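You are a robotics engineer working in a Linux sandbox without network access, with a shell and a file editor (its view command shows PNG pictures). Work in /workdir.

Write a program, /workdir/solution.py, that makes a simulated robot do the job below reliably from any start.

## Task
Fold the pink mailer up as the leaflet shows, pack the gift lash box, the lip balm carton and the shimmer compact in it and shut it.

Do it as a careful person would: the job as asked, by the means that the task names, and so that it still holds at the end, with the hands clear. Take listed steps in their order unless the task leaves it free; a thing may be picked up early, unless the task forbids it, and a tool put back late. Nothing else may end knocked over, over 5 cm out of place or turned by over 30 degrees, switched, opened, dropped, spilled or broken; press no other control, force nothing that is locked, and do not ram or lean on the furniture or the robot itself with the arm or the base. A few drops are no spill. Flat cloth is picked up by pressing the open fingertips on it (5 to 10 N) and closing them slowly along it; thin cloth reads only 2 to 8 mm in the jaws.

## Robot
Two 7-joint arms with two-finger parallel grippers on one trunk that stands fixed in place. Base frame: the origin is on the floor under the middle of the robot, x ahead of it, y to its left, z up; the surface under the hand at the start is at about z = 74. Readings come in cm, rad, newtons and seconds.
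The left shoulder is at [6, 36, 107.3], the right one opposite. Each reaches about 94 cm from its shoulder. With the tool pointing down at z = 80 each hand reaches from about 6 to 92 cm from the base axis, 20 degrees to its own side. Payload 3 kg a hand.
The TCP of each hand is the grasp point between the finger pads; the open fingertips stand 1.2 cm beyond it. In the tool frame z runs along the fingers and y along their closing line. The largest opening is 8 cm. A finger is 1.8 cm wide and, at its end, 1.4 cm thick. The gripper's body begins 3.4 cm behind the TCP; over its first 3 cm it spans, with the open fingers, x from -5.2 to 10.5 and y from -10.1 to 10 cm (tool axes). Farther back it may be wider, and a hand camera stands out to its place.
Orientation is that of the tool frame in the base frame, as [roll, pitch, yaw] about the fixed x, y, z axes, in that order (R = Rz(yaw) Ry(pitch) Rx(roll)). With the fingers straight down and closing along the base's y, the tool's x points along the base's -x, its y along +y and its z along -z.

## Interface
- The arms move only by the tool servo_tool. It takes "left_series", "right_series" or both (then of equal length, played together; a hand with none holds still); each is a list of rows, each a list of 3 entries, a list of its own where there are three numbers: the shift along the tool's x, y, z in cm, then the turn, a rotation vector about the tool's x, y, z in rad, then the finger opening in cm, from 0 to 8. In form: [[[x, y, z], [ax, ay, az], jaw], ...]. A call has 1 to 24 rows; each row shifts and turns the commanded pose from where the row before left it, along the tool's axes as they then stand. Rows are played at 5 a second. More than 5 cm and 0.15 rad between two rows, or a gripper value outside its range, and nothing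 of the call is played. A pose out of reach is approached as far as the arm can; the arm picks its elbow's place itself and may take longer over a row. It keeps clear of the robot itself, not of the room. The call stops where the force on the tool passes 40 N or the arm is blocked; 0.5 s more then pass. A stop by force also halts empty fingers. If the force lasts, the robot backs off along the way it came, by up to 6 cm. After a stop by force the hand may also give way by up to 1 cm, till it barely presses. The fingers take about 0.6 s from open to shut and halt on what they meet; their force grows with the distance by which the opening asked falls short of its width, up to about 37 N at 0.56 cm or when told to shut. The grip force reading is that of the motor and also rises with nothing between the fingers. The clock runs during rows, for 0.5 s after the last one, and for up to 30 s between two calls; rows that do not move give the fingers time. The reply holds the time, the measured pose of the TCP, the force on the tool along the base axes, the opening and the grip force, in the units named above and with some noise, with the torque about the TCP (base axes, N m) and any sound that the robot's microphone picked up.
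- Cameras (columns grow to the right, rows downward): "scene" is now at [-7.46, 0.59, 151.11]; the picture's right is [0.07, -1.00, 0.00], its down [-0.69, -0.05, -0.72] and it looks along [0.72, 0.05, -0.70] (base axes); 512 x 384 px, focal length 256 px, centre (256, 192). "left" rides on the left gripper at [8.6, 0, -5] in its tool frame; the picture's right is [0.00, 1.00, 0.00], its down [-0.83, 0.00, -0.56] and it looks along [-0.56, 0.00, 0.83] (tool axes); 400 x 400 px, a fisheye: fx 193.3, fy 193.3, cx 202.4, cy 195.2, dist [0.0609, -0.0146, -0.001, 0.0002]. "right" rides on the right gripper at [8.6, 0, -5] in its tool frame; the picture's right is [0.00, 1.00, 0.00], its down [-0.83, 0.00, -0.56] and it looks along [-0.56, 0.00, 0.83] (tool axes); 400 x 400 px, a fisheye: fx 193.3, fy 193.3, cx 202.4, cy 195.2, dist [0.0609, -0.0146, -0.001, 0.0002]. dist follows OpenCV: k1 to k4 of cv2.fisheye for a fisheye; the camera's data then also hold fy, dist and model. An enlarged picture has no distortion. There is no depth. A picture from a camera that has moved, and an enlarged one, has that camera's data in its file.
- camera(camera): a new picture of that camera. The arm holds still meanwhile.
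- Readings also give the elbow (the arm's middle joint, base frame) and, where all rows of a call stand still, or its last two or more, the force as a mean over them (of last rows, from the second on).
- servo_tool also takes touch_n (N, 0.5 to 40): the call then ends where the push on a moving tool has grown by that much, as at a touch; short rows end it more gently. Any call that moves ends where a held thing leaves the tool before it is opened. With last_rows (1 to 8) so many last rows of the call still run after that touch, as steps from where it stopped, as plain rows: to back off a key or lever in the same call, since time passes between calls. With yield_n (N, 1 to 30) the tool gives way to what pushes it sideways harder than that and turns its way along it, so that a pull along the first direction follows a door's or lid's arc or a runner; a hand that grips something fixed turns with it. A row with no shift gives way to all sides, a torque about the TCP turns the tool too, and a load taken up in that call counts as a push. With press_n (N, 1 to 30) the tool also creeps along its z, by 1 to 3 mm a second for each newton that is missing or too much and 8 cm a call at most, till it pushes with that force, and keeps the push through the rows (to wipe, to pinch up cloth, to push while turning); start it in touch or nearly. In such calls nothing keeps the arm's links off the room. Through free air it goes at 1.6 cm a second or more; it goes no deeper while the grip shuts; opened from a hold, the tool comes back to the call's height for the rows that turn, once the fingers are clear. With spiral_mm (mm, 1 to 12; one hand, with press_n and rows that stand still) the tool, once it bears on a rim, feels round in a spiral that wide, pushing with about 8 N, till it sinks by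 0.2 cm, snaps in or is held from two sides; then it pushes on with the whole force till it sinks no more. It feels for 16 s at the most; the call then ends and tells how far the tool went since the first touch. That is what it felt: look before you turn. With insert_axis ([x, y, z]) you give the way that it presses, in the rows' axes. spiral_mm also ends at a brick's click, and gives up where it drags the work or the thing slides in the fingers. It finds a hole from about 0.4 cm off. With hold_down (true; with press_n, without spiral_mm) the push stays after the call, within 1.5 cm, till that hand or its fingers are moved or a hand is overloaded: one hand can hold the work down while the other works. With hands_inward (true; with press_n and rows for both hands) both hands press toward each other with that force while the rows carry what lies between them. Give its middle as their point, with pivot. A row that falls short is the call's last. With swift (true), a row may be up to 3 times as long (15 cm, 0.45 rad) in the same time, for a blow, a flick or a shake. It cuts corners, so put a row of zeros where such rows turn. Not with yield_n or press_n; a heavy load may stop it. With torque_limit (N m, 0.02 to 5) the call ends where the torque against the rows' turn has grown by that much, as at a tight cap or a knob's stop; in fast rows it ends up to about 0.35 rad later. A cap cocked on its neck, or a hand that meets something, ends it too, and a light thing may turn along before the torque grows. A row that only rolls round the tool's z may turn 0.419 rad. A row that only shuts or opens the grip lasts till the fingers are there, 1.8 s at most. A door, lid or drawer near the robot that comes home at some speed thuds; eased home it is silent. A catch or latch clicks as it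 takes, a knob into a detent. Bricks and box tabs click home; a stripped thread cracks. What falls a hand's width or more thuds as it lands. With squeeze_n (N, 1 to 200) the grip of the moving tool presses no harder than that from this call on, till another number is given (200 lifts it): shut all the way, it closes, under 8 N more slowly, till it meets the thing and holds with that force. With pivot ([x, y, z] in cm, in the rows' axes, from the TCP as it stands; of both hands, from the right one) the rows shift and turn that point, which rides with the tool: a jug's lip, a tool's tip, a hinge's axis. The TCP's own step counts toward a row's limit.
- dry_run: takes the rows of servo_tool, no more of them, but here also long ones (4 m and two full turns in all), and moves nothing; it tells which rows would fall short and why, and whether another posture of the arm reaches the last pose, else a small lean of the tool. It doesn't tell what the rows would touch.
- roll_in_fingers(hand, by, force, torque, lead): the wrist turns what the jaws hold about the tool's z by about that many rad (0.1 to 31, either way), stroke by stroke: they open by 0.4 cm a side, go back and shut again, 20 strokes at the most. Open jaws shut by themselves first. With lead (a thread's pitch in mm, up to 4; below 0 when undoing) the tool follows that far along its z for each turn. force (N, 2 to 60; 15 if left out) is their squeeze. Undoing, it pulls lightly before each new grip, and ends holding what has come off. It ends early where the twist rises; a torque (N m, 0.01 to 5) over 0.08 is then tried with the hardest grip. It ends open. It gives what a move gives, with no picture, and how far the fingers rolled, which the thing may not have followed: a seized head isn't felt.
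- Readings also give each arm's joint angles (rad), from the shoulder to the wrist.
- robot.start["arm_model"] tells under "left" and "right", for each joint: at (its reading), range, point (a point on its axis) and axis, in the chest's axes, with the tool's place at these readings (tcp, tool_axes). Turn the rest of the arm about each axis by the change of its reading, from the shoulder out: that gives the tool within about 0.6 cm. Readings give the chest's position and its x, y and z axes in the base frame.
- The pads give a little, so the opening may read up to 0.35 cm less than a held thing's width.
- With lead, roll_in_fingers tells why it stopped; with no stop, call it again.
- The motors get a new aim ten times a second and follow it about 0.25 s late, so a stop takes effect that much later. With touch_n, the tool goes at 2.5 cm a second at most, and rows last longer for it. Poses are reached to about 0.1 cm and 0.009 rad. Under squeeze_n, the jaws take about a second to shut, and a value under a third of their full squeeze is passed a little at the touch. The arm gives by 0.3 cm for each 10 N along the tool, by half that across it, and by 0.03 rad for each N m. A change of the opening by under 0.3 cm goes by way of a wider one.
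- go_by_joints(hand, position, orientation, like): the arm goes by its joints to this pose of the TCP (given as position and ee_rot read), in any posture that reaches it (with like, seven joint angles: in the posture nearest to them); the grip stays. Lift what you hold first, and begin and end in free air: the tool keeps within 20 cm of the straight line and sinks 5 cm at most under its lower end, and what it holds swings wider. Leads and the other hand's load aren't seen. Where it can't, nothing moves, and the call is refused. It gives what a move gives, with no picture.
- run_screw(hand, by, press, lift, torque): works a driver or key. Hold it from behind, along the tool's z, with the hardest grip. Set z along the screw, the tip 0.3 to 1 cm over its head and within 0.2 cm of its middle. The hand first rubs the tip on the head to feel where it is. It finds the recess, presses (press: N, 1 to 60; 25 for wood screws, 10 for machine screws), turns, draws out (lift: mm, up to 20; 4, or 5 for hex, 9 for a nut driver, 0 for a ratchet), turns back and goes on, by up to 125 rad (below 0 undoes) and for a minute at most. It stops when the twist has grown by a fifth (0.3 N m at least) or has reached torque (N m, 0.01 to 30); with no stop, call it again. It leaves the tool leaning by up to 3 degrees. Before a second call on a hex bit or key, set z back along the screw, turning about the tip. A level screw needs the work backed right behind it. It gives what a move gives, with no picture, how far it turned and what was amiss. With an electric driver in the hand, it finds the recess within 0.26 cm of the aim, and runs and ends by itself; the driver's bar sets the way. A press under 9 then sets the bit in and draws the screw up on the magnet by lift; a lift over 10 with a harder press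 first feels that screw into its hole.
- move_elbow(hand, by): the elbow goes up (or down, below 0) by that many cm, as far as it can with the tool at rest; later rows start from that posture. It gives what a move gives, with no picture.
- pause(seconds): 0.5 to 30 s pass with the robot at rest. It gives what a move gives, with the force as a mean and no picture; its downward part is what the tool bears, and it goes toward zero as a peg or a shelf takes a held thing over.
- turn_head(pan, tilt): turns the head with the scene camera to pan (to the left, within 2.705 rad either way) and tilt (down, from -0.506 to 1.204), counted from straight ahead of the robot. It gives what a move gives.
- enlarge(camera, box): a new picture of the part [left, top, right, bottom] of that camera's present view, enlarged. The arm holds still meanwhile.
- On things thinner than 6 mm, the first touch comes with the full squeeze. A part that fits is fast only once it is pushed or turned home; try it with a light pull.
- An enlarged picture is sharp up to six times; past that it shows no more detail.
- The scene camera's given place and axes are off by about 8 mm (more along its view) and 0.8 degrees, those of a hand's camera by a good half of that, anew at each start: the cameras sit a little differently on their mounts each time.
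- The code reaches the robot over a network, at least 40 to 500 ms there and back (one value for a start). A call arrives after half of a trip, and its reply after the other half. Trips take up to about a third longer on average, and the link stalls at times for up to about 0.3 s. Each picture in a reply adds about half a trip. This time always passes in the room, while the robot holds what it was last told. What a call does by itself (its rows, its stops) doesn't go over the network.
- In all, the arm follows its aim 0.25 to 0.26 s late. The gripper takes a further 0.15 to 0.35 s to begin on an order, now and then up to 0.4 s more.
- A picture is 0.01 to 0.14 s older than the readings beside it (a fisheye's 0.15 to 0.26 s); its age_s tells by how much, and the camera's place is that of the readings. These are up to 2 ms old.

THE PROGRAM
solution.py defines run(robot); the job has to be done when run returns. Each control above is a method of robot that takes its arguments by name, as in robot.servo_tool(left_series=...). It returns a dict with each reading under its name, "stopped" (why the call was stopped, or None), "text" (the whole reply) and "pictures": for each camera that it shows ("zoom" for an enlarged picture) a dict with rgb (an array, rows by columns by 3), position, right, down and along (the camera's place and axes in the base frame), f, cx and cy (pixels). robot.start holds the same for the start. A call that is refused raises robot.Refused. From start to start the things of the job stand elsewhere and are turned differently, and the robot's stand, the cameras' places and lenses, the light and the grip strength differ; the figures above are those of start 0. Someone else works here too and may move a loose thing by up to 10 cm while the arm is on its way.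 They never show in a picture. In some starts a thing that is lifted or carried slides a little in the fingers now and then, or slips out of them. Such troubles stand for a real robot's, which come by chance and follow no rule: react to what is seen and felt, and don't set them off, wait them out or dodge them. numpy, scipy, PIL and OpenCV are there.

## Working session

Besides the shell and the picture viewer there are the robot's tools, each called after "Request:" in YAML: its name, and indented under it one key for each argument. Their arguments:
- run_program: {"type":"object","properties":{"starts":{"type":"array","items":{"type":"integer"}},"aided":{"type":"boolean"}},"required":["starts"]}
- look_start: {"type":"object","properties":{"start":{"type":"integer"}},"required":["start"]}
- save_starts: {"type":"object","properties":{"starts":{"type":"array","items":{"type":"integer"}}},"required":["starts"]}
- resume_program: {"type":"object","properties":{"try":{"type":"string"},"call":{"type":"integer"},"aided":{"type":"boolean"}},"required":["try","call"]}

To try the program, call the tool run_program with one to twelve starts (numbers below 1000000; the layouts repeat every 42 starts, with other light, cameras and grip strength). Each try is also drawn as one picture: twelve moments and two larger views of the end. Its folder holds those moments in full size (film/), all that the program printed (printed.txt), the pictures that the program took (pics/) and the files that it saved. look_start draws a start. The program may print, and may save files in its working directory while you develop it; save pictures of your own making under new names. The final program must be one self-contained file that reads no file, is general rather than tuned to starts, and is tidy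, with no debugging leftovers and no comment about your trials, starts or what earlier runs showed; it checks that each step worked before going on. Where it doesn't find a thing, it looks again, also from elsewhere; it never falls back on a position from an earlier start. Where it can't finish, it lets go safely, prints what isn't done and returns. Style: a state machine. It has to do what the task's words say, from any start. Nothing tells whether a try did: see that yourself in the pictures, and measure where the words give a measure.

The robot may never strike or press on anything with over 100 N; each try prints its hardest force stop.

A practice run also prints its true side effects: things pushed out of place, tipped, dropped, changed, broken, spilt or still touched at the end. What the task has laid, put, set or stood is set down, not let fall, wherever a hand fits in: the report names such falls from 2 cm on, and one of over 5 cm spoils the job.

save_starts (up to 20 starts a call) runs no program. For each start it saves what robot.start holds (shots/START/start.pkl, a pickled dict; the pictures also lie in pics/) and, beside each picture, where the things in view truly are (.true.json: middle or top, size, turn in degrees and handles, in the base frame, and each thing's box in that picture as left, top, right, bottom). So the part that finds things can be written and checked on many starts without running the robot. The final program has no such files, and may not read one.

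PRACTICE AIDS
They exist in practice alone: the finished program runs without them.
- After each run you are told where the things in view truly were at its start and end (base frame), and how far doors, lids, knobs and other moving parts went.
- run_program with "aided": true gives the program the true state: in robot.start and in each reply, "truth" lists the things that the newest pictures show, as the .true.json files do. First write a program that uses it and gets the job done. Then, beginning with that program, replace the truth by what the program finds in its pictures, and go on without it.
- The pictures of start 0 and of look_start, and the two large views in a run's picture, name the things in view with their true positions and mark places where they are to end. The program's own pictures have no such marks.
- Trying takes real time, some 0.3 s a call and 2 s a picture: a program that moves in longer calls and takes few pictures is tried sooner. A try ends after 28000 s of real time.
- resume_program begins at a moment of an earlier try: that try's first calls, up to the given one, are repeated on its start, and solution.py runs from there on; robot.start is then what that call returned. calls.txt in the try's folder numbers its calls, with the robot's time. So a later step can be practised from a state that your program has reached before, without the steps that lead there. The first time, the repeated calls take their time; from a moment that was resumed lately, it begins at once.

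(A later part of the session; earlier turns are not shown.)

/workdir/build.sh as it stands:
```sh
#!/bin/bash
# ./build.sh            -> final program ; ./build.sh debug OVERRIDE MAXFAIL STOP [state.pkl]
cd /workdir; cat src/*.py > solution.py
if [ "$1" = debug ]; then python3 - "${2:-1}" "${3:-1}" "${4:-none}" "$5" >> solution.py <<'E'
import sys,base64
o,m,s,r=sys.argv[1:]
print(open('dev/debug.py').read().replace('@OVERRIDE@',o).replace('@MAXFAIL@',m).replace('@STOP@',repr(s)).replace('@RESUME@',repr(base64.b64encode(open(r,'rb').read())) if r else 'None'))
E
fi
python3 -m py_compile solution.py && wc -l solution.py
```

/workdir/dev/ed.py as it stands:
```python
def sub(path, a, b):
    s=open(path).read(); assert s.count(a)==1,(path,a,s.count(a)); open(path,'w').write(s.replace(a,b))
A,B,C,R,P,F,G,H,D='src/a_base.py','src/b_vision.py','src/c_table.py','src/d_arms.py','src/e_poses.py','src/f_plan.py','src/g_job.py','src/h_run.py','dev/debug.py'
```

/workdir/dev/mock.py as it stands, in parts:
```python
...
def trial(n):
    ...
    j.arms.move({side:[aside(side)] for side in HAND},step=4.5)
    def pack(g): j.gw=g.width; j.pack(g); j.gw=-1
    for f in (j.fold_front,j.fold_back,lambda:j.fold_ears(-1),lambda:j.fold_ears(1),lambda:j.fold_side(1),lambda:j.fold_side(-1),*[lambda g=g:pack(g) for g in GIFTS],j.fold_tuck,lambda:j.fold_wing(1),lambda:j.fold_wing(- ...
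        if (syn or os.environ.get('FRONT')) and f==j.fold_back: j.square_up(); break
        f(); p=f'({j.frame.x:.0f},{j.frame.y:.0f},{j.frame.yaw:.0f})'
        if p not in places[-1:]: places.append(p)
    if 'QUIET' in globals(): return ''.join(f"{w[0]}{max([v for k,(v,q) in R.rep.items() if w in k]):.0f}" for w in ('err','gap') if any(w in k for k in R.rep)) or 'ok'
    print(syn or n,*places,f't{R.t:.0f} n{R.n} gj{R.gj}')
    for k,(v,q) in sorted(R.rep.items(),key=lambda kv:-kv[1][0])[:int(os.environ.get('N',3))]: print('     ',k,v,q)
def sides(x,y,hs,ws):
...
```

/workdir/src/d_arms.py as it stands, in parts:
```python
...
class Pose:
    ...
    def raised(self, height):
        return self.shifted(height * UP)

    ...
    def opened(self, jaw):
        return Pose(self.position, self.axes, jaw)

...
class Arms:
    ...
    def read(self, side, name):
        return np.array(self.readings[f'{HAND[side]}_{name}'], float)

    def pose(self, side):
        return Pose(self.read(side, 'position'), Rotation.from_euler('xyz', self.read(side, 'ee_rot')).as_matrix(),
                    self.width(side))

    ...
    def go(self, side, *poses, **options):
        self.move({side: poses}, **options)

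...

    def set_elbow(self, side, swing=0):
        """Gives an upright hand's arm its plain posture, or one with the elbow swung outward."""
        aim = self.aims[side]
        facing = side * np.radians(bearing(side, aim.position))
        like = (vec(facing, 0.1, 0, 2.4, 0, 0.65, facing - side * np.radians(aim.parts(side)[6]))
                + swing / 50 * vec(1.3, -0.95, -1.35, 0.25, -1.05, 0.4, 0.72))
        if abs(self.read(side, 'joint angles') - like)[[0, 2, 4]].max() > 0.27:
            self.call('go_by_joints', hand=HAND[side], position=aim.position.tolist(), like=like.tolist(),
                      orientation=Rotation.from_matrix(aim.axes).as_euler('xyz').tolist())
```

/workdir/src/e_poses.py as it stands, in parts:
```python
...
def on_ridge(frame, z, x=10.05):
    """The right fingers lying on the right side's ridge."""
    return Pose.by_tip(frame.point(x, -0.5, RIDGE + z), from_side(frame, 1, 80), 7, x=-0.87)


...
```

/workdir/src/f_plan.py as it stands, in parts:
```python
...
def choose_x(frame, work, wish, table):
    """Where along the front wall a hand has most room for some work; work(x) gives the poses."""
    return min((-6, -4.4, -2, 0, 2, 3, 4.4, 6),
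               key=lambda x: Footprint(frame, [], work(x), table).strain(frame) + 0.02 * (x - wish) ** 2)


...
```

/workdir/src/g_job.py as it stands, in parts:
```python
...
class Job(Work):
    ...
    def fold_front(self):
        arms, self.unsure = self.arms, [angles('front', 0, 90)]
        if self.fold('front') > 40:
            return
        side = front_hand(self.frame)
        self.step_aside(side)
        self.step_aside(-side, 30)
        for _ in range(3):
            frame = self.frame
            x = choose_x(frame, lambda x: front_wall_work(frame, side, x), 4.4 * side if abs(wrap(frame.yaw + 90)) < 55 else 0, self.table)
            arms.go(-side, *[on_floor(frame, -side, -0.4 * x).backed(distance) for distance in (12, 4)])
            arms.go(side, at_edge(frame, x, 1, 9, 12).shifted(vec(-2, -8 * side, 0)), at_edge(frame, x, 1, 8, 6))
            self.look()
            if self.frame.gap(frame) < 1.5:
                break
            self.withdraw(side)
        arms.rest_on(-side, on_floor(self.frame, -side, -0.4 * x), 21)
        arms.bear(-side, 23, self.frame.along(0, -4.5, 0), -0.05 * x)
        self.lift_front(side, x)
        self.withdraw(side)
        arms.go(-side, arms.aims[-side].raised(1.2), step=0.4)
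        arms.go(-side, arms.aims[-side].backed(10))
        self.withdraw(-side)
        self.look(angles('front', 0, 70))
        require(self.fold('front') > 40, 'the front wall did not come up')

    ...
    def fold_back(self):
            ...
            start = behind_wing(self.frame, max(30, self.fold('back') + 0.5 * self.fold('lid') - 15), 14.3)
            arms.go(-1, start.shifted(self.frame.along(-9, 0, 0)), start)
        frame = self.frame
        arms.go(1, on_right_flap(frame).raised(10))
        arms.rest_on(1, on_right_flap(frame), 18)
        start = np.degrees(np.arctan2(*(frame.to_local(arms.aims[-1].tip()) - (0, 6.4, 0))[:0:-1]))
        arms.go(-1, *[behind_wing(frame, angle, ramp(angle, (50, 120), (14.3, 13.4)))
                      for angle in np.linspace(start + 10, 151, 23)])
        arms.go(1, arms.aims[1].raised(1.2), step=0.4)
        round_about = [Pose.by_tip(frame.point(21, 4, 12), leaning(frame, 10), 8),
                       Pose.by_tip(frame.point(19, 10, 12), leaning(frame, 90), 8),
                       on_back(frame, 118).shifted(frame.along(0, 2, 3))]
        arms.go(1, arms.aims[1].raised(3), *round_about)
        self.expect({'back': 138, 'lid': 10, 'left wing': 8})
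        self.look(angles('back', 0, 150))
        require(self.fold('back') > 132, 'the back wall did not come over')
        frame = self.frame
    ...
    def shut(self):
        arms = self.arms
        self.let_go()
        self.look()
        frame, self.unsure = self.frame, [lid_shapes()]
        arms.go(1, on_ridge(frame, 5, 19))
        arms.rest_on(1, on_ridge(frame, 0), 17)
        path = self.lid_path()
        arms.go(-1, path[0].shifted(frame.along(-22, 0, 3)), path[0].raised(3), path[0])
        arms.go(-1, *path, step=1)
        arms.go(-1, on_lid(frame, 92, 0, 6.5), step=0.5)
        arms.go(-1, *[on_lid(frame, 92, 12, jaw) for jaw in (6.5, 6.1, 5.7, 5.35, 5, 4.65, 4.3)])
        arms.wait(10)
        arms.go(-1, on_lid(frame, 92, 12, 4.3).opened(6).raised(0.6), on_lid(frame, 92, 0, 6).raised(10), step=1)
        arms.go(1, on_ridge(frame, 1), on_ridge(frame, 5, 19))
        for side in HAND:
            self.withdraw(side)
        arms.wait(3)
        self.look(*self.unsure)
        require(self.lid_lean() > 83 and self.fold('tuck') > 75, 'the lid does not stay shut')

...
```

```bash
cd /workdir; cat > /tmp/e.py <<'EOF'
exec(open('dev/ed.py').read())
sub(F,"(-6, -4.4, -2, 0, 2, 3, 4.4, 6)","(-6, -4.4, 0, 4.4, 6)")
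sub(F,'"""Where along the front wall a hand has most room for some work; work(x) gives the poses."""','"""Where along the front wall, with no finger in its notch, there is most room for the poses work(x)."""')
sub(R,'''    def set_elbow(''','''    def lift_off(self, side):
        """Takes the load off a hand that presses on something, without dragging that along, and raises it a little."""
        unloaded = self.pose(side).opened(self.aims[side].jaw)
        self.go(side, unloaded, unloaded.raised(0.7), step=0.4)

    def set_elbow(''')
sub(G,"arms.go(-side, arms.aims[-side].raised(1.2), step=0.4)","arms.lift_off(-side)")
s=open(G).read(); assert s.count("arms.go(1, arms.aims[1].raised(1.2), step=0.4)")==2
open(G,'w').write(s.replace("arms.go(1, arms.aims[1].raised(1.2), step=0.4)","arms.lift_off(1)"))
sub(G,"arms.go(1, on_ridge(frame, 1), on_ridge(frame, 5, 19))","arms.lift_off(1)\n        arms.go(1, on_ridge(frame, 5, 19))")
sub('dev/mock.py',"    for k,(v,q) in sorted(R.rep.items(),key=lambda kv:-kv[1][0])[","    for k,(v,q) in sorted([kv for kv in R.rep.items() if re.search(os.environ.get('G',''),kv[0])],key=lambda kv:-kv[1][0])[")
EOF
python3 /tmp/e.py; (G='MAILER|err' N=9 python3 dev/mock.py 0 25 > /tmp/a.txt 2>&1 &  G='MAILER|err' N=9 python3 dev/mock.py 13 26 > /tmp/b.txt 2>&1; wait); cut -c1-170 /tmp/a.txt /tmp/b.txt; ./build.sh debug 0 3
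```

```text
0 (69,25,-5) (49,24,-90) (52,15,-90) (52,17,-90) t979 n316 gj22
      withdraw:74l MAILER 5.3 gap -2.3 ball 24 at [ 0.7 -5.3 17.4]
      put_in:521r MAILER 3.2 gap -0.2 ball 36 at [-4.8 -0.   3.4]
      put_in:522r MAILER 2.6 gap 0.4 ball 35 at [-4.8 -0.   6.3]
      put_in:524r MAILER 2.5 gap 0.5 ball 30 at [ 2.9 -0.  13.2]
      put_in:518r MAILER 2.4 gap 0.6 ball 30 at [-0.  -0.  10.2]
25 (62,16,17) (47,24,-90) (52,22,-90) (52,25,-90) (52,15,-90) (52,17,-90) t997 n322 gj23
      withdraw:74l MAILER 5.3 gap -2.3 ball 24 at [ 0.7 -5.3 17.4]
      put_in:521r MAILER 3.2 gap -0.2 ball 36 at [-4.8  0.   3.4]
      put_in:522r MAILER 2.6 gap 0.4 ball 35 at [-4.8  0.   6.3]
      put_in:524r MAILER 2.5 gap 0.5 ball 30 at [ 2.9  0.  13.2]
      put_in:518r MAILER 2.4 gap 0.6 ball 30 at [-0.   0.  10.2]
13 (53,20,20) (46,24,-90) (52,25,-90) (51,34,-90) (52,15,-90) (51,20,-90) t1003 n322 gj22
      withdraw:74l MAILER 5.3 gap -2.3 ball 24 at [ 0.7 -5.3 17.4]
      put_in:521r MAILER 3.2 gap -0.2 ball 36 at [-4.8 -0.   3.4]
      put_in:522r MAILER 2.6 gap 0.4 ball 35 at [-4.8 -0.   6.3]
      put_in:524r MAILER 2.5 gap 0.5 ball 30 at [ 2.9 -0.  13.2]
      put_in:518r MAILER 2.4 gap 0.6 ball 30 at [-0.  -0.  10.2]
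26 (55,11,28) (47,24,-90) (52,22,-90) (51,28,-90) (52,15,-90) t950 n311 gj16
      withdraw:74l MAILER 5.3 gap -2.3 ball 24 at [ 0.7 -5.3 17.4]
      put_in:521r MAILER 3.2 gap -0.2 ball 36 at [-4.8  0.   3.4]
      put_in:522r MAILER 2.6 gap 0.4 ball 35 at [-4.8  0.   6.3]
      put_in:524r MAILER 2.5 gap 0.5 ball 30 at [ 2.9  0.  13.2]
      put_in:518r MAILER 2.4 gap 0.6 ball 30 at [-0.   0.  10.2]
1893 solution.py
```

Request:
run_program:
  starts: [0,13,5,6,8,14,15,19]
  aided: true

```text
start 0: the program ran to its end; ended at 1052 s after 470 calls; force stops 0; side effects: none; picture: runs/059_start0/film.png
truly, at the start (base frame, cm): pink mailer middle [69.0, 25.3, 74.1], turned -5.0 degrees; gift lash box middle [62.0, -10.9, 75.4], turned -152.0 degrees; pink mailer inside top [69.1, 25.7, 74.3], turned -5.0 degrees; lip balm carton middle [69.8, -6.7, 75.4], turned -152.0 degrees; shimmer compact middle [77.5, -2.5, 75.4], turned 118.0 degrees; gift board middle [69.8, -6.7, 74.3], turned 118.0 degrees; pink mailer left inner wall middle [48.7, 27.2, 74.1], turned to 0.0 degrees (shut 90.0, open 0.0); pink mailer left wall top middle [52.1, 26.9, 74.1], turned to 0.0 degrees (shut 90.0, open 0.0); pink mailer left outer wall middle [55.6, 26.5, 74.1], turned to 0.0 degrees (shut 90.0, open 0.0); pink mailer left front ear middle [55.4, 17.1, 74.1], turned to -0.0 degrees (shut 90.0, open 0.0); pink mailer left back ear middle [57.1, 35.9, 74.1], turned to 0.0 degrees (shut 90.0, open 0.0); pink mailer left lid wing middle [59.3, 45.3, 74.1], turned to 0.0 degrees (shut 90.0, open 0.0); pink mailer front wall middle [68.2, 15.8, 74.1], turned to 0.0 degrees (shut 90.0, open 0.0); pink mailer back wall middle [69.9, 34.8, 74.1], turned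 to -0.0 degrees (shut 90.0, open 0.0); pink mailer right front ear middle [81.0, 14.7, 74.1], turned to -0.0 degrees (shut 90.0, open 0.0); pink mailer lid middle [70.8, 44.1, 74.1], turned to 0.0 degrees (shut 90.0, open 0.0)
truly, at the end (base frame, cm): pink mailer middle [52.4, 17.3, 74.1], turned -89.0 degrees; pink mailer left wall top middle [52.3, 27.3, 80.5], turned to 87.9 degrees (shut 90.0, open 0.0); pink mailer left front ear middle [48.5, 27.3, 77.4], turned to 89.5 degrees (shut 90.0, open 0.0); pink mailer left outer wall middle [52.3, 27.7, 77.3], turned to 89.6 degrees (shut 90.0, open 0.0); pink mailer left inner wall middle [52.3, 27.0, 77.4], turned to 91.4 degrees (shut 90.0, open 0.0); pink mailer lid middle [52.5, 17.3, 80.2], turned to 91.0 degrees (shut 90.0, open 0.0); pink mailer front wall middle [45.8, 17.2, 77.3], turned to 86.0 degrees (shut 90.0, open 0.0); pink mailer tuck flap middle [46.3, 17.2, 77.2], turned to 88.6 degrees (shut 90.0, open 0.0)
truly, parts that move: pink mailer left inner wall turns from 90 (shut) to 0 (open) degrees: 0 at the start, 0 to 111.5 on the way, 91.4 at the end; pink mailer left wall top turns from 90 (shut) to 0 (open) degrees: 0 at the start, 0 to 97.8 on the way, 87.9 at the end; pink mailer left outer wall turns from 90 (shut) to 0 (open) degrees: 0 at the start, 0 to 90.4 on the way, 89.6 at the end; pink mailer left front ear turns from 90 (shut) to 0 (open) degrees: -0 at the start, -0 to 154.1 on the way, 89.5 at the end; pink mailer left back ear turns from 90 (shut) to 0 (open) degrees: 0 at the start, -39.4 to 147.9 on the way, 89.6 at the end; pink mailer left lid wing turns from 90 (shut) to 0 (open) degrees: 0 at the start, 0 to 172 on the way, 95.5 at the end; pink mailer front wall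 turns from 90 (shut) to 0 (open) degrees: 0 at the start, 0 to 99.3 on the way, 86 at the end; pink mailer back wall turns from 90 (shut) to 0 (open) degrees: -0 at the start, -0 to 150.9 on the way, 91.1 at the end

start 13: the program ran to its end; ended at 697 s after 362 calls; force stops 0; side effects: pr balm is still touched; picture: runs/059_start13/film.png
truly, at the start (base frame, cm): pink mailer middle [53.1, 19.5, 74.1], turned 20.0 degrees; gift lash box middle [46.9, -10.9, 75.4], turned -165.0 degrees; pink mailer inside top [53.0, 19.9, 74.3], turned 20.0 degrees; lip balm carton middle [55.4, -8.6, 75.4], turned -165.0 degrees; shimmer compact middle [63.9, -6.2, 75.4], turned 105.0 degrees; gift board middle [55.4, -8.6, 74.3], turned 105.0 degrees; pink mailer right back ear middle [62.0, 32.8, 74.1], turned to 0.0 degrees (shut 90.0, open 0.0); pink mailer back wall middle [49.8, 28.5, 74.1], turned to -0.0 degrees (shut 90.0, open 0.0); pink mailer right outer wall middle [65.8, 24.2, 74.1], turned to 0.0 degrees (shut 90.0, open 0.0); pink mailer right lid wing middle [57.5, 41.4, 74.1], turned to 0.0 degrees (shut 90.0, open 0.0); pink mailer right wall top middle [69.1, 25.3, 74.1], turned to 0.0 degrees (shut 90.0, open 0.0); pink mailer lid middle [46.6, 37.4, 74.1], turned to 0.0 degrees (shut 90.0, open 0.0); pink mailer right inner wall middle [72.3, 26.5, 74.1], turned to 0.0 degrees (shut 90.0, open 0.0); pink mailer left front ear middle [44.2, 6.3, 74.1], turned to -0.0 degrees (shut 90.0, open 0.0); pink mailer right front ear middle [68.4, 15.1, 74.1], turned to -0.0 degrees (shut 90.0, open 0.0); pink mailer front wall middle [56.4, 10.6, 74.1], turned to 0.0 degrees (shut 90.0, open 0.0)
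truly, at the end (base frame, cm): pink mailer middle [52.1, 14.9, 74.1], turned -90.0 degrees; gift lash box middle [49.8, -11.9, 75.4], turned -166.0 degrees; pink mailer inside top [52.5, 14.9, 74.3], turned -90.0 degrees; lip balm carton middle [55.4, -8.6, 75.4], turned -165.0 degrees; shimmer compact middle [63.9, -6.2, 75.4], turned 105.0 degrees; gift board middle [55.4, -8.6, 74.3], turned 105.0 degrees; pink mailer right outer wall middle [52.1, 4.6, 77.3], turned to 89.5 degrees (shut 90.0, open 0.0); pink mailer right front ear middle [48.4, 4.9, 77.3], turned to 89.5 degrees (shut 90.0, open 0.0); pink mailer right wall top middle [52.1, 4.9, 80.5], turned to 85.7 degrees (shut 90.0, open 0.0); pink mailer right inner wall middle [52.1, 5.3, 77.4], turned to 93.6 degrees (shut 90.0, open 0.0); pink mailer left lid wing middle [59.4, 26.5, 86.8], turned to 1.0 degrees (shut 90.0, open 0.0); pink mailer left wall top middle [52.1, 25.0, 80.5], turned to 89.2 degrees (shut 90.0, open 0.0); pink mailer right lid wing middle [59.4, 3.4, 86.8], turned to 0.5 degrees (shut 90.0, open 0.0); pink mailer left outer wall middle [52.1, 25.3, 77.3], turned to 89.5 degrees (shut 90.0, open 0.0); pink mailer left inner wall middle [52.1, 24.6, 77.4], turned to 90.2 degrees (shut 90.0, open 0.0); pink mailer front wall middle [45.5, 14.9, 77.3], turned to 86.9 degrees (shut 90.0, open 0.0)
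truly, parts that move: pink mailer right back ear turns from 90 (shut) to 0 (open) degrees: 0 at the start, -30.2 to 147.8 on the way, 89.5 at the end; pink mailer back wall turns from 90 (shut) to 0 (open) degrees: -0 at the start, -0 to 148.7 on the way, 85.8 at the end; pink mailer right outer wall turns from 90 (shut) to 0 (open) degrees: 0 at the start, -0.6 to 90.4 on the way, 89.5 at the end; pink mailer right lid wing turns from 90 (shut) to 0 (open) degrees: 0 at the start, 0 to 0.7 on the way, 0.5 at the end; pink mailer right wall top turns from 90 (shut) to 0 (open) degrees: 0 at the start, 0 to 87.9 on the way, 85.7 at the end; pink mailer lid turns from 90 (shut) to 0 (open) degrees: 0 at the start, 0 to 11.1 on the way, 0.1 at the end; pink mailer right inner wall turns from 90 (shut) to 0 (open) degrees: 0 at the start, 0 to 118.2 on the way, 93.6 at the end; pink mailer left front ear turns from 90 (shut) to 0 (open) degrees: -0 at the start, -0 to 157.1 on the way, 89.5 at the end

start 5: the program ran to its end; ended at 881 s after 423 calls; force stops 0; side effects: none; picture: runs/059_start5/film.png
truly, at the start (base frame, cm): pink mailer middle [44.5, 10.3, 74.1], turned -59.0 degrees; gift lash box middle [41.0, -32.3, 75.4], turned 173.0 degrees; pink mailer inside top [44.8, 10.5, 74.3], turned -59.0 degrees; lip balm carton middle [49.7, -33.3, 75.4], turned 173.0 degrees; shimmer compact middle [58.5, -34.4, 75.4], turned 83.0 degrees; gift board middle [49.7, -33.3, 74.3], turned 83.0 degrees; pink mailer front wall middle [36.3, 5.4, 74.1], turned to 0.0 degrees (shut 90.0, open 0.0); pink mailer right front ear middle [43.0, -5.6, 74.1], turned to -0.0 degrees (shut 90.0, open 0.0); pink mailer right outer wall middle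 [51.4, -1.3, 74.1], turned to 0.0 degrees (shut 90.0, open 0.0); pink mailer right wall top middle [53.2, -4.3, 74.1], turned to 0.0 degrees (shut 90.0, open 0.0); pink mailer back wall middle [52.7, 15.2, 74.1], turned to -0.0 degrees (shut 90.0, open 0.0); pink mailer left front ear middle [29.8, 16.5, 74.1], turned to -0.0 degrees (shut 90.0, open 0.0); pink mailer right inner wall middle [55.0, -7.2, 74.1], turned to 0.0 degrees (shut 90.0, open 0.0); pink mailer right back ear middle [59.2, 4.1, 74.1], turned to 0.0 degrees (shut 90.0, open 0.0); pink mailer left outer wall middle [37.5, 21.9, 74.1], turned to 0.0 degrees (shut 90.0, open 0.0); pink mailer left wall top middle [35.7, 24.9, 74.1], turned to 0.0 degrees (shut 90.0, open 0.0)
truly, at the end (base frame, cm): pink mailer middle [52.9, 21.8, 74.1], turned -91.0 degrees; pink mailer left wall top middle [53.0, 31.8, 80.5], turned to 87.2 degrees (shut 90.0, open 0.0); pink mailer left outer wall middle [53.0, 32.2, 77.3], turned to 89.6 degrees (shut 90.0, open 0.0); pink mailer left inner wall middle [53.0, 31.4, 77.4], turned to 92.2 degrees (shut 90.0, open 0.0); gift board middle [49.7, -33.3, 74.3], turned 83.0 degrees; pink mailer front wall middle [46.4, 21.9, 77.3], turned to 88.5 degrees (shut 90.0, open 0.0); pink mailer tuck flap middle [46.8, 21.9, 77.2], turned to 88.3 degrees (shut 90.0, open 0.0); pink mailer lid middle [52.9, 21.8, 80.2], turned to 91.2 degrees (shut 90.0, open 0.0); pink mailer back wall middle [59.2, 21.7, 77.3], turned to 90.9 degrees (shut 90.0, open 0.0)
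truly, parts that move: pink mailer front wall turns from 90 (shut) to 0 (open) degrees: 0 at the start, 0 to 99.4 on the way, 88.5 at the end; pink mailer right front ear turns from 90 (shut) to 0 (open) degrees: -0 at the start, -0 to 156.2 on the way, 89.6 at the end; pink mailer right outer wall turns from 90 (shut) to 0 (open) degrees: 0 at the start, -0.6 to 90.4 on the way, 89.6 at the end; pink mailer right wall top turns from 90 (shut) to 0 (open) degrees: 0 at the start, 0 to 88 on the way, 85.2 at the end; pink mailer back wall turns from 90 (shut) to 0 (open) degrees: -0 at the start, -0 to 151.9 on the way, 90.9 at the end; pink mailer left front ear turns from 90 (shut) to 0 (open) degrees: -0 at the start, -0 to 155.4 on the way, 89.6 at the end; pink mailer right inner wall turns from 90 (shut) to 0 (open) degrees: 0 at the start, 0 to 120.8 on the way, 94.2 at the end; pink mailer right back ear turns from 90 (shut) to 0 (open) degrees: 0 at the start, -43 to 148 on the way, 89.6 at the end

start 6: the program ran to its end; ended at 925 s after 458 calls; force stops 0; side effects: none; picture: runs/059_start6/film.png
truly, at the start (base frame, cm): pink mailer middle [60.2, 22.3, 74.1], turned -53.0 degrees; gift lash box middle [53.0, -12.8, 75.4], turned -174.0 degrees; pink mailer inside top [60.5, 22.6, 74.3], turned -53.0 degrees; lip balm carton middle [61.7, -11.8, 75.4], turned -174.0 degrees; shimmer compact middle [70.5, -10.9, 75.4], turned 96.0 degrees; pink mailer left back ear middle [59.9, 38.3, 74.1], turned to 0.0 degrees (shut 90.0, open 0.0); pink mailer back wall middle [67.8, 28.1, 74.1], turned to -0.0 degrees (shut 90.0, open 0.0); pink mailer left outer wall middle [52.0, 33.1, 74.1], turned to 0.0 degrees (shut 90.0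, open 0.0); pink mailer left wall top middle [49.9, 35.8, 74.1], turned to 0.0 degrees (shut 90.0, open 0.0); pink mailer left lid wing middle [68.4, 43.1, 74.1], turned to 0.0 degrees (shut 90.0, open 0.0); pink mailer lid middle [75.3, 33.8, 74.1], turned to 0.0 degrees (shut 90.0, open 0.0); pink mailer left inner wall middle [47.8, 38.6, 74.1], turned to 0.0 degrees (shut 90.0, open 0.0); pink mailer left front ear middle [44.9, 26.8, 74.1], turned to -0.0 degrees (shut 90.0, open 0.0); pink mailer front wall middle [52.6, 16.6, 74.1], turned to 0.0 degrees (shut 90.0, open 0.0); gift board middle [61.7, -11.8, 74.3], turned 96.0 degrees; pink mailer right back ear middle [75.5, 17.8, 74.1], turned to 0.0 degrees (shut 90.0, open 0.0)
truly, at the end (base frame, cm): pink mailer middle [52.5, 16.9, 74.1], turned -90.0 degrees; pink mailer left wall top middle [52.5, 27.0, 80.5], turned to 89.9 degrees (shut 90.0, open 0.0); pink mailer left outer wall middle [52.5, 27.3, 77.3], turned to 89.6 degrees (shut 90.0, open 0.0); pink mailer left inner wall middle [52.5, 26.6, 77.3], turned to 89.4 degrees (shut 90.0, open 0.0); pink mailer front wall middle [45.9, 16.9, 77.3], turned to 87.5 degrees (shut 90.0, open 0.0); pink mailer lid middle [52.6, 16.9, 80.2], turned to 91.6 degrees (shut 90.0, open 0.0); pink mailer tuck flap middle [46.3, 16.9, 77.2], turned to 87.9 degrees (shut 90.0, open 0.0)
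truly, parts that move: pink mailer left back ear turns from 90 (shut) to 0 (open) degrees: 0 at the start, -48.2 to 146.7 on the way, 89.6 at the end; pink mailer back wall turns from 90 (shut) to 0 (open) degrees: -0 at the start, -0 to 153.3 on the way, 90.5 at the end; pink mailer left outer wall turns from 90 (shut) to 0 (open) degrees: 0 at the start, 0 to 90.5 on the way, 89.6 at the end; pink mailer left wall top turns from 90 (shut) to 0 (open) degrees: 0 at the start, 0 to 96.4 on the way, 89.9 at the end; pink mailer left lid wing turns from 90 (shut) to 0 (open) degrees: 0 at the start, 0 to 172 on the way, 93.7 at the end; pink mailer lid turns from 90 (shut) to 0 (open) degrees: 0 at the start, -3.2 to 92.3 on the way, 91.6 at the end; pink mailer left inner wall turns from 90 (shut) to 0 (open) degrees: 0 at the start, 0 to 105.1 on the way, 89.4 at the end; pink mailer left front ear turns from 90 (shut) to 0 (open) degrees: -0 at the start, -0 to 157.4 on the way, 89.5 at the end

start 8: the program ran to its end; ended at 867 s after 429 calls; force stops 0; side effects: none; picture: runs/059_start8/film.png
truly, at the start (base frame, cm): pink mailer middle [55.5, 12.6, 74.1], turned -14.0 degrees; gift lash box middle [58.2, -21.1, 75.4], turned 150.0 degrees; pink mailer inside top [55.6, 13.0, 74.3], turned -14.0 degrees; lip balm carton middle [65.9, -25.5, 75.4], turned 150.0 degrees; shimmer compact middle [73.5, -29.8, 75.4], turned 60.0 degrees; pink mailer back wall middle [57.8, 21.9, 74.1], turned to -0.0 degrees (shut 90.0, open 0.0); pink mailer right back ear middle [70.2, 18.6, 74.1], turned to 0.0 degrees (shut 90.0, open 0.0); pink mailer right outer wall middle [68.6, 9.3, 74.1], turned to 0.0 degrees (shut 90.0, open 0.0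); pink mailer lid middle [60.0, 31.0, 74.1], turned to 0.0 degrees (shut 90.0, open 0.0); pink mailer right lid wing middle [71.3, 28.3, 74.1], turned to 0.0 degrees (shut 90.0, open 0.0); pink mailer right wall top middle [71.9, 8.5, 74.1], turned to 0.0 degrees (shut 90.0, open 0.0); gift board middle [65.9, -25.5, 74.3], turned 60.0 degrees; pink mailer right inner wall middle [75.3, 7.6, 74.1], turned to 0.0 degrees (shut 90.0, open 0.0); pink mailer front wall middle [53.2, 3.3, 74.1], turned to 0.0 degrees (shut 90.0, open 0.0); pink mailer right front ear middle [65.7, 0.3, 74.1], turned to -0.0 degrees (shut 90.0, open 0.0); pink mailer left back ear middle [45.3, 24.8, 74.1], turned to 0.0 degrees (shut 90.0, open 0.0)
truly, at the end (base frame, cm): pink mailer middle [52.4, 15.0, 74.1], turned -90.0 degrees; pink mailer left wall top middle [52.3, 25.1, 80.5], turned to 87.7 degrees (shut 90.0, open 0.0); pink mailer left outer wall middle [52.3, 25.4, 77.3], turned to 89.6 degrees (shut 90.0, open 0.0); pink mailer left inner wall middle [52.3, 24.7, 77.4], turned to 91.6 degrees (shut 90.0, open 0.0); pink mailer front wall middle [45.9, 15.0, 77.3], turned to 87.8 degrees (shut 90.0, open 0.0); pink mailer lid middle [52.5, 15.0, 80.2], turned to 91.5 degrees (shut 90.0, open 0.0); pink mailer tuck flap middle [46.3, 15.0, 77.2], turned to 88.0 degrees (shut 90.0, open 0.0)
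truly, parts that move: pink mailer back wall turns from 90 (shut) to 0 (open) degrees: -0 at the start, -0 to 150.3 on the way, 90.6 at the end; pink mailer right back ear turns from 90 (shut) to 0 (open) degrees: 0 at the start, -37 to 149.3 on the way, 89.6 at the end; pink mailer right outer wall turns from 90 (shut) to 0 (open) degrees: 0 at the start, -0.5 to 90.4 on the way, 89.6 at the end; pink mailer lid turns from 90 (shut) to 0 (open) degrees: 0 at the start, -3.1 to 92.7 on the way, 91.5 at the end; pink mailer right lid wing turns from 90 (shut) to 0 (open) degrees: 0 at the start, 0 to 172 on the way, 94 at the end; pink mailer right wall top turns from 90 (shut) to 0 (open) degrees: 0 at the start, -0.1 to 88.5 on the way, 85.5 at the end; pink mailer right inner wall turns from 90 (shut) to 0 (open) degrees: 0 at the start, 0 to 121 on the way, 93.8 at the end; pink mailer front wall turns from 90 (shut) to 0 (open) degrees: 0 at the start, 0 to 98.4 on the way, 87.8 at the end

start 14: the program ran to its end; ended at 932 s after 486 calls; force stops 0; side effects: none; picture: runs/059_start14/film.png
truly, at the start (base frame, cm): pink mailer middle [56.1, 9.9, 74.1], turned -59.0 degrees; gift lash box middle [60.4, -27.4, 75.4], turned 75.0 degrees; pink mailer inside top [56.5, 10.1, 74.3], turned -59.0 degrees; lip balm carton middle [58.2, -35.9, 75.4], turned 75.0 degrees; shimmer compact middle [55.9, -44.4, 75.4], turned -15.0 degrees; pink mailer front wall middle [48.0, 5.0, 74.1], turned to 0.0 degrees (shut 90.0, open 0.0); pink mailer left outer wall middle [49.2, 21.5, 74.1], turned to 0.0 degrees (shut 90.0, open 0.0); pink mailer back wall middle [64.3, 14.8, 74.1], turned to -0.0 degrees (shut 90.0, open 0.0); pink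 mailer left front ear middle [41.4, 16.1, 74.1], turned to -0.0 degrees (shut 90.0, open 0.0); gift board middle [58.2, -35.9, 74.3], turned -15.0 degrees; pink mailer left wall top middle [47.4, 24.5, 74.1], turned to 0.0 degrees (shut 90.0, open 0.0); pink mailer right outer wall middle [63.1, -1.7, 74.1], turned to 0.0 degrees (shut 90.0, open 0.0); pink mailer right front ear middle [54.7, -6.0, 74.1], turned to -0.0 degrees (shut 90.0, open 0.0); pink mailer left back ear middle [57.6, 25.8, 74.1], turned to 0.0 degrees (shut 90.0, open 0.0); pink mailer left inner wall middle [45.6, 27.4, 74.1], turned to 0.0 degrees (shut 90.0, open 0.0); pink mailer right wall top middle [64.9, -4.6, 74.1], turned to 0.0 degrees (shut 90.0, open 0.0)
truly, at the end (base frame, cm): pink mailer middle [52.5, 14.8, 74.1], turned -90.0 degrees; pink mailer left wall top middle [52.5, 24.8, 80.5], turned to 86.8 degrees (shut 90.0, open 0.0); pink mailer left front ear middle [48.7, 24.8, 77.4], turned to 89.5 degrees (shut 90.0, open 0.0); gift board middle [58.2, -35.9, 74.3], turned -15.0 degrees; pink mailer left outer wall middle [52.5, 25.2, 77.3], turned to 89.6 degrees (shut 90.0, open 0.0); pink mailer left inner wall middle [52.5, 24.4, 77.4], turned to 92.5 degrees (shut 90.0, open 0.0)
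truly, parts that move: pink mailer front wall turns from 90 (shut) to 0 (open) degrees: 0 at the start, 0 to 97.6 on the way, 85.8 at the end; pink mailer left outer wall turns from 90 (shut) to 0 (open) degrees: 0 at the start, -0.2 to 90.4 on the way, 89.6 at the end; pink mailer back wall turns from 90 (shut) to 0 (open) degrees: -0 at the start, -0 to 152.3 on the way, 90.9 at the end; pink mailer left front ear turns from 90 (shut) to 0 (open) degrees: -0 at the start, -0 to 157.6 on the way, 89.5 at the end; pink mailer left wall top turns from 90 (shut) to 0 (open) degrees: 0 at the start, 0 to 97.8 on the way, 86.8 at the end; pink mailer right outer wall turns from 90 (shut) to 0 (open) degrees: 0 at the start, -0.7 to 90.4 on the way, 89.6 at the end; pink mailer right front ear turns from 90 (shut) to 0 (open) degrees: -0 at the start, -0 to 160.2 on the way, 89.5 at the end; pink mailer left back ear turns from 90 (shut) to 0 (open) degrees: 0 at the start, -44.5 to 145.9 on the way, 89.6 at the end

start 15: the program ran to its end; ended at 853 s after 437 calls; force stops 0; side effects: none; picture: runs/059_start15/film.png
truly, at the start (base frame, cm): pink mailer middle [51.5, 14.1, 74.1], turned -82.0 degrees; gift lash box middle [69.2, -13.7, 75.4], turned 98.0 degrees; pink mailer inside top [51.9, 14.2, 74.3], turned -82.0 degrees; lip balm carton middle [70.4, -22.4, 75.4], turned 98.0 degrees; shimmer compact middle [71.6, -31.1, 75.4], turned 8.0 degrees; pink mailer left back ear middle [58.9, 28.2, 74.1], turned to 0.0 degrees (shut 90.0, open 0.0); pink mailer left outer wall middle [49.5, 27.5, 74.1], turned to 0.0 degrees (shut 90.0, open 0.0); pink mailer left wall top middle [49.0, 30.9, 74.1], turned to 0.0 degrees (shut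 90.0, open 0.0); pink mailer left lid wing middle [68.7, 28.3, 74.1], turned to 0.0 degrees (shut 90.0, open 0.0); pink mailer back wall middle [61.0, 15.5, 74.1], turned to -0.0 degrees (shut 90.0, open 0.0); pink mailer left inner wall middle [48.5, 34.3, 74.1], turned to 0.0 degrees (shut 90.0, open 0.0); pink mailer lid middle [70.2, 16.9, 74.1], turned to 0.0 degrees (shut 90.0, open 0.0); pink mailer left front ear middle [40.3, 25.5, 74.1], turned to -0.0 degrees (shut 90.0, open 0.0); pink mailer front wall middle [42.1, 12.7, 74.1], turned to 0.0 degrees (shut 90.0, open 0.0); pink mailer tuck flap middle [79.2, 18.2, 74.1], turned to -0.0 degrees (shut 90.0, open 0.0); pink mailer right back ear middle [62.7, 2.7, 74.1], turned to 0.0 degrees (shut 90.0, open 0.0)
truly, at the end (base frame, cm): pink mailer middle [52.6, 21.7, 74.1], turned -91.0 degrees; pink mailer left wall top middle [52.7, 31.7, 80.5], turned to 88.7 degrees (shut 90.0, open 0.0); pink mailer left outer wall middle [52.7, 32.0, 77.3], turned to 89.6 degrees (shut 90.0, open 0.0); pink mailer left inner wall middle [52.7, 31.3, 77.4], turned to 90.6 degrees (shut 90.0, open 0.0); pink mailer front wall middle [46.1, 21.7, 77.3], turned to 87.8 degrees (shut 90.0, open 0.0); pink mailer lid middle [52.6, 21.7, 80.2], turned to 90.9 degrees (shut 90.0, open 0.0); pink mailer tuck flap middle [46.5, 21.7, 77.2], turned to 88.6 degrees (shut 90.0, open 0.0); pink mailer back wall middle [59.0, 21.6, 77.3], turned to 91.2 degrees (shut 90.0, open 0.0)
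truly, parts that move: pink mailer left back ear turns from 90 (shut) to 0 (open) degrees: 0 at the start, -40.2 to 145.1 on the way, 89.6 at the end; pink mailer left outer wall turns from 90 (shut) to 0 (open) degrees: 0 at the start, -0.1 to 90.5 on the way, 89.6 at the end; pink mailer left wall top turns from 90 (shut) to 0 (open) degrees: 0 at the start, 0 to 98.4 on the way, 88.7 at the end; pink mailer left lid wing turns from 90 (shut) to 0 (open) degrees: 0 at the start, 0 to 172 on the way, 93.8 at the end; pink mailer back wall turns from 90 (shut) to 0 (open) degrees: -0 at the start, -0.1 to 151.1 on the way, 91.2 at the end; pink mailer left inner wall turns from 90 (shut) to 0 (open) degrees: 0 at the start, 0 to 109.4 on the way, 90.6 at the end; pink mailer lid turns from 90 (shut) to 0 (open) degrees: 0 at the start, -2.3 to 90.9 on the way, 90.9 at the end; pink mailer left front ear turns from 90 (shut) to 0 (open) degrees: -0 at the start, -0 to 159.4 on the way, 89.5 at the end

start 19: the program ran to its end; ended at 841 s after 428 calls; force stops 0; side effects: none; picture: runs/059_start19/film.png
truly, at the start (base frame, cm): pink mailer middle [60.5, 14.5, 74.1], turned -68.0 degrees; gift lash box middle [52.8, -20.7, 75.4], turned -169.0 degrees; pink mailer inside top [60.9, 14.7, 74.3], turned -68.0 degrees; lip balm carton middle [61.4, -19.0, 75.4], turned -169.0 degrees; shimmer compact middle [70.1, -17.3, 75.4], turned 101.0 degrees; gift board middle [61.4, -19.0, 74.3], turned 101.0 degrees; pink mailer left back ear middle [64.4, 30.0, 74.1], turned to 0.0 degrees (shut 90.0, open 0.0); pink mailer left outer wall middle [55.5, 27.1, 74.1], turned to 0.0 degrees (shut 90.0, open 0.0); pink mailer back wall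 middle [69.4, 18.1, 74.1], turned to -0.0 degrees (shut 90.0, open 0.0); pink mailer left wall top middle [54.2, 30.3, 74.1], turned to 0.0 degrees (shut 90.0, open 0.0); pink mailer left lid wing middle [73.9, 32.4, 74.1], turned to 0.0 degrees (shut 90.0, open 0.0); pink mailer left inner wall middle [52.9, 33.5, 74.1], turned to 0.0 degrees (shut 90.0, open 0.0); pink mailer lid middle [78.1, 21.7, 74.1], turned to 0.0 degrees (shut 90.0, open 0.0); pink mailer left front ear middle [47.0, 22.9, 74.1], turned to -0.0 degrees (shut 90.0, open 0.0); pink mailer front wall middle [51.7, 11.0, 74.1], turned to 0.0 degrees (shut 90.0, open 0.0); pink mailer right inner wall middle [68.2, -4.4, 74.1], turned to 0.0 degrees (shut 90.0, open 0.0)
truly, at the end (base frame, cm): pink mailer middle [50.4, 14.6, 74.1], turned -91.0 degrees; pink mailer left wall top middle [50.5, 24.6, 80.5], turned to 89.2 degrees (shut 90.0, open 0.0); pink mailer left outer wall middle [50.5, 25.0, 77.3], turned to 89.6 degrees (shut 90.0, open 0.0); pink mailer left inner wall middle [50.5, 24.3, 77.4], turned to 90.1 degrees (shut 90.0, open 0.0); pink mailer lid middle [50.4, 14.6, 80.2], turned to 90.9 degrees (shut 90.0, open 0.0); pink mailer front wall middle [43.8, 14.7, 77.3], turned to 87.1 degrees (shut 90.0, open 0.0); pink mailer tuck flap middle [44.2, 14.7, 77.2], turned to 88.7 degrees (shut 90.0, open 0.0)
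truly, parts that move: pink mailer left back ear turns from 90 (shut) to 0 (open) degrees: 0 at the start, -46.3 to 146.7 on the way, 89.6 at the end; pink mailer left outer wall turns from 90 (shut) to 0 (open) degrees: 0 at the start, -0.7 to 90.4 on the way, 89.6 at the end; pink mailer back wall turns from 90 (shut) to 0 (open) degrees: -0 at the start, -0.1 to 152.8 on the way, 91.2 at the end; pink mailer left wall top turns from 90 (shut) to 0 (open) degrees: 0 at the start, 0 to 98.2 on the way, 89.2 at the end; pink mailer left lid wing turns from 90 (shut) to 0 (open) degrees: 0 at the start, 0 to 172 on the way, 95.4 at the end; pink mailer left inner wall turns from 90 (shut) to 0 (open) degrees: 0 at the start, 0 to 109.9 on the way, 90.1 at the end; pink mailer lid turns from 90 (shut) to 0 (open) degrees: 0 at the start, -3.3 to 93 on the way, 90.9 at the end; pink mailer left front ear turns from 90 (shut) to 0 (open) degrees: -0 at the start, -0 to 157.2 on the way, 89.5 at the end
```

```bash
cd /workdir && ls runs | tail -12 && grep -n "== " runs/059_start13/printed.txt | tail -20 && wc -l src/*.py
```

```text
058_start25
058_start29
058_start3
058_start5
059_start0
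059_start13
059_start14
059_start15
059_start19
059_start5
059_start6
059_start8
1:== survey [] #0 t0
14:== fold_front [] #21 t28
36:== recover [] #45 t64
46:== fold_front [] #61 t95
71:== fold_back [] #96 t158
121:== fold_ears [-1] #164 t304
141:== fold_ears [1] #198 t377
163:== fold_side [1] #236 t459
201:== recover [] #278 t553
211:== fold_side [1] #294 t588
212:== fold_side [-1] #294 t588
249:== pack ['gift lash box'] #340 t672
  206 src/a_base.py
  277 src/b_vision.py
   99 src/c_table.py
  194 src/d_arms.py
  198 src/e_poses.py
  114 src/f_plan.py
  619 src/g_job.py
   63 src/h_run.py
 1770 total
```

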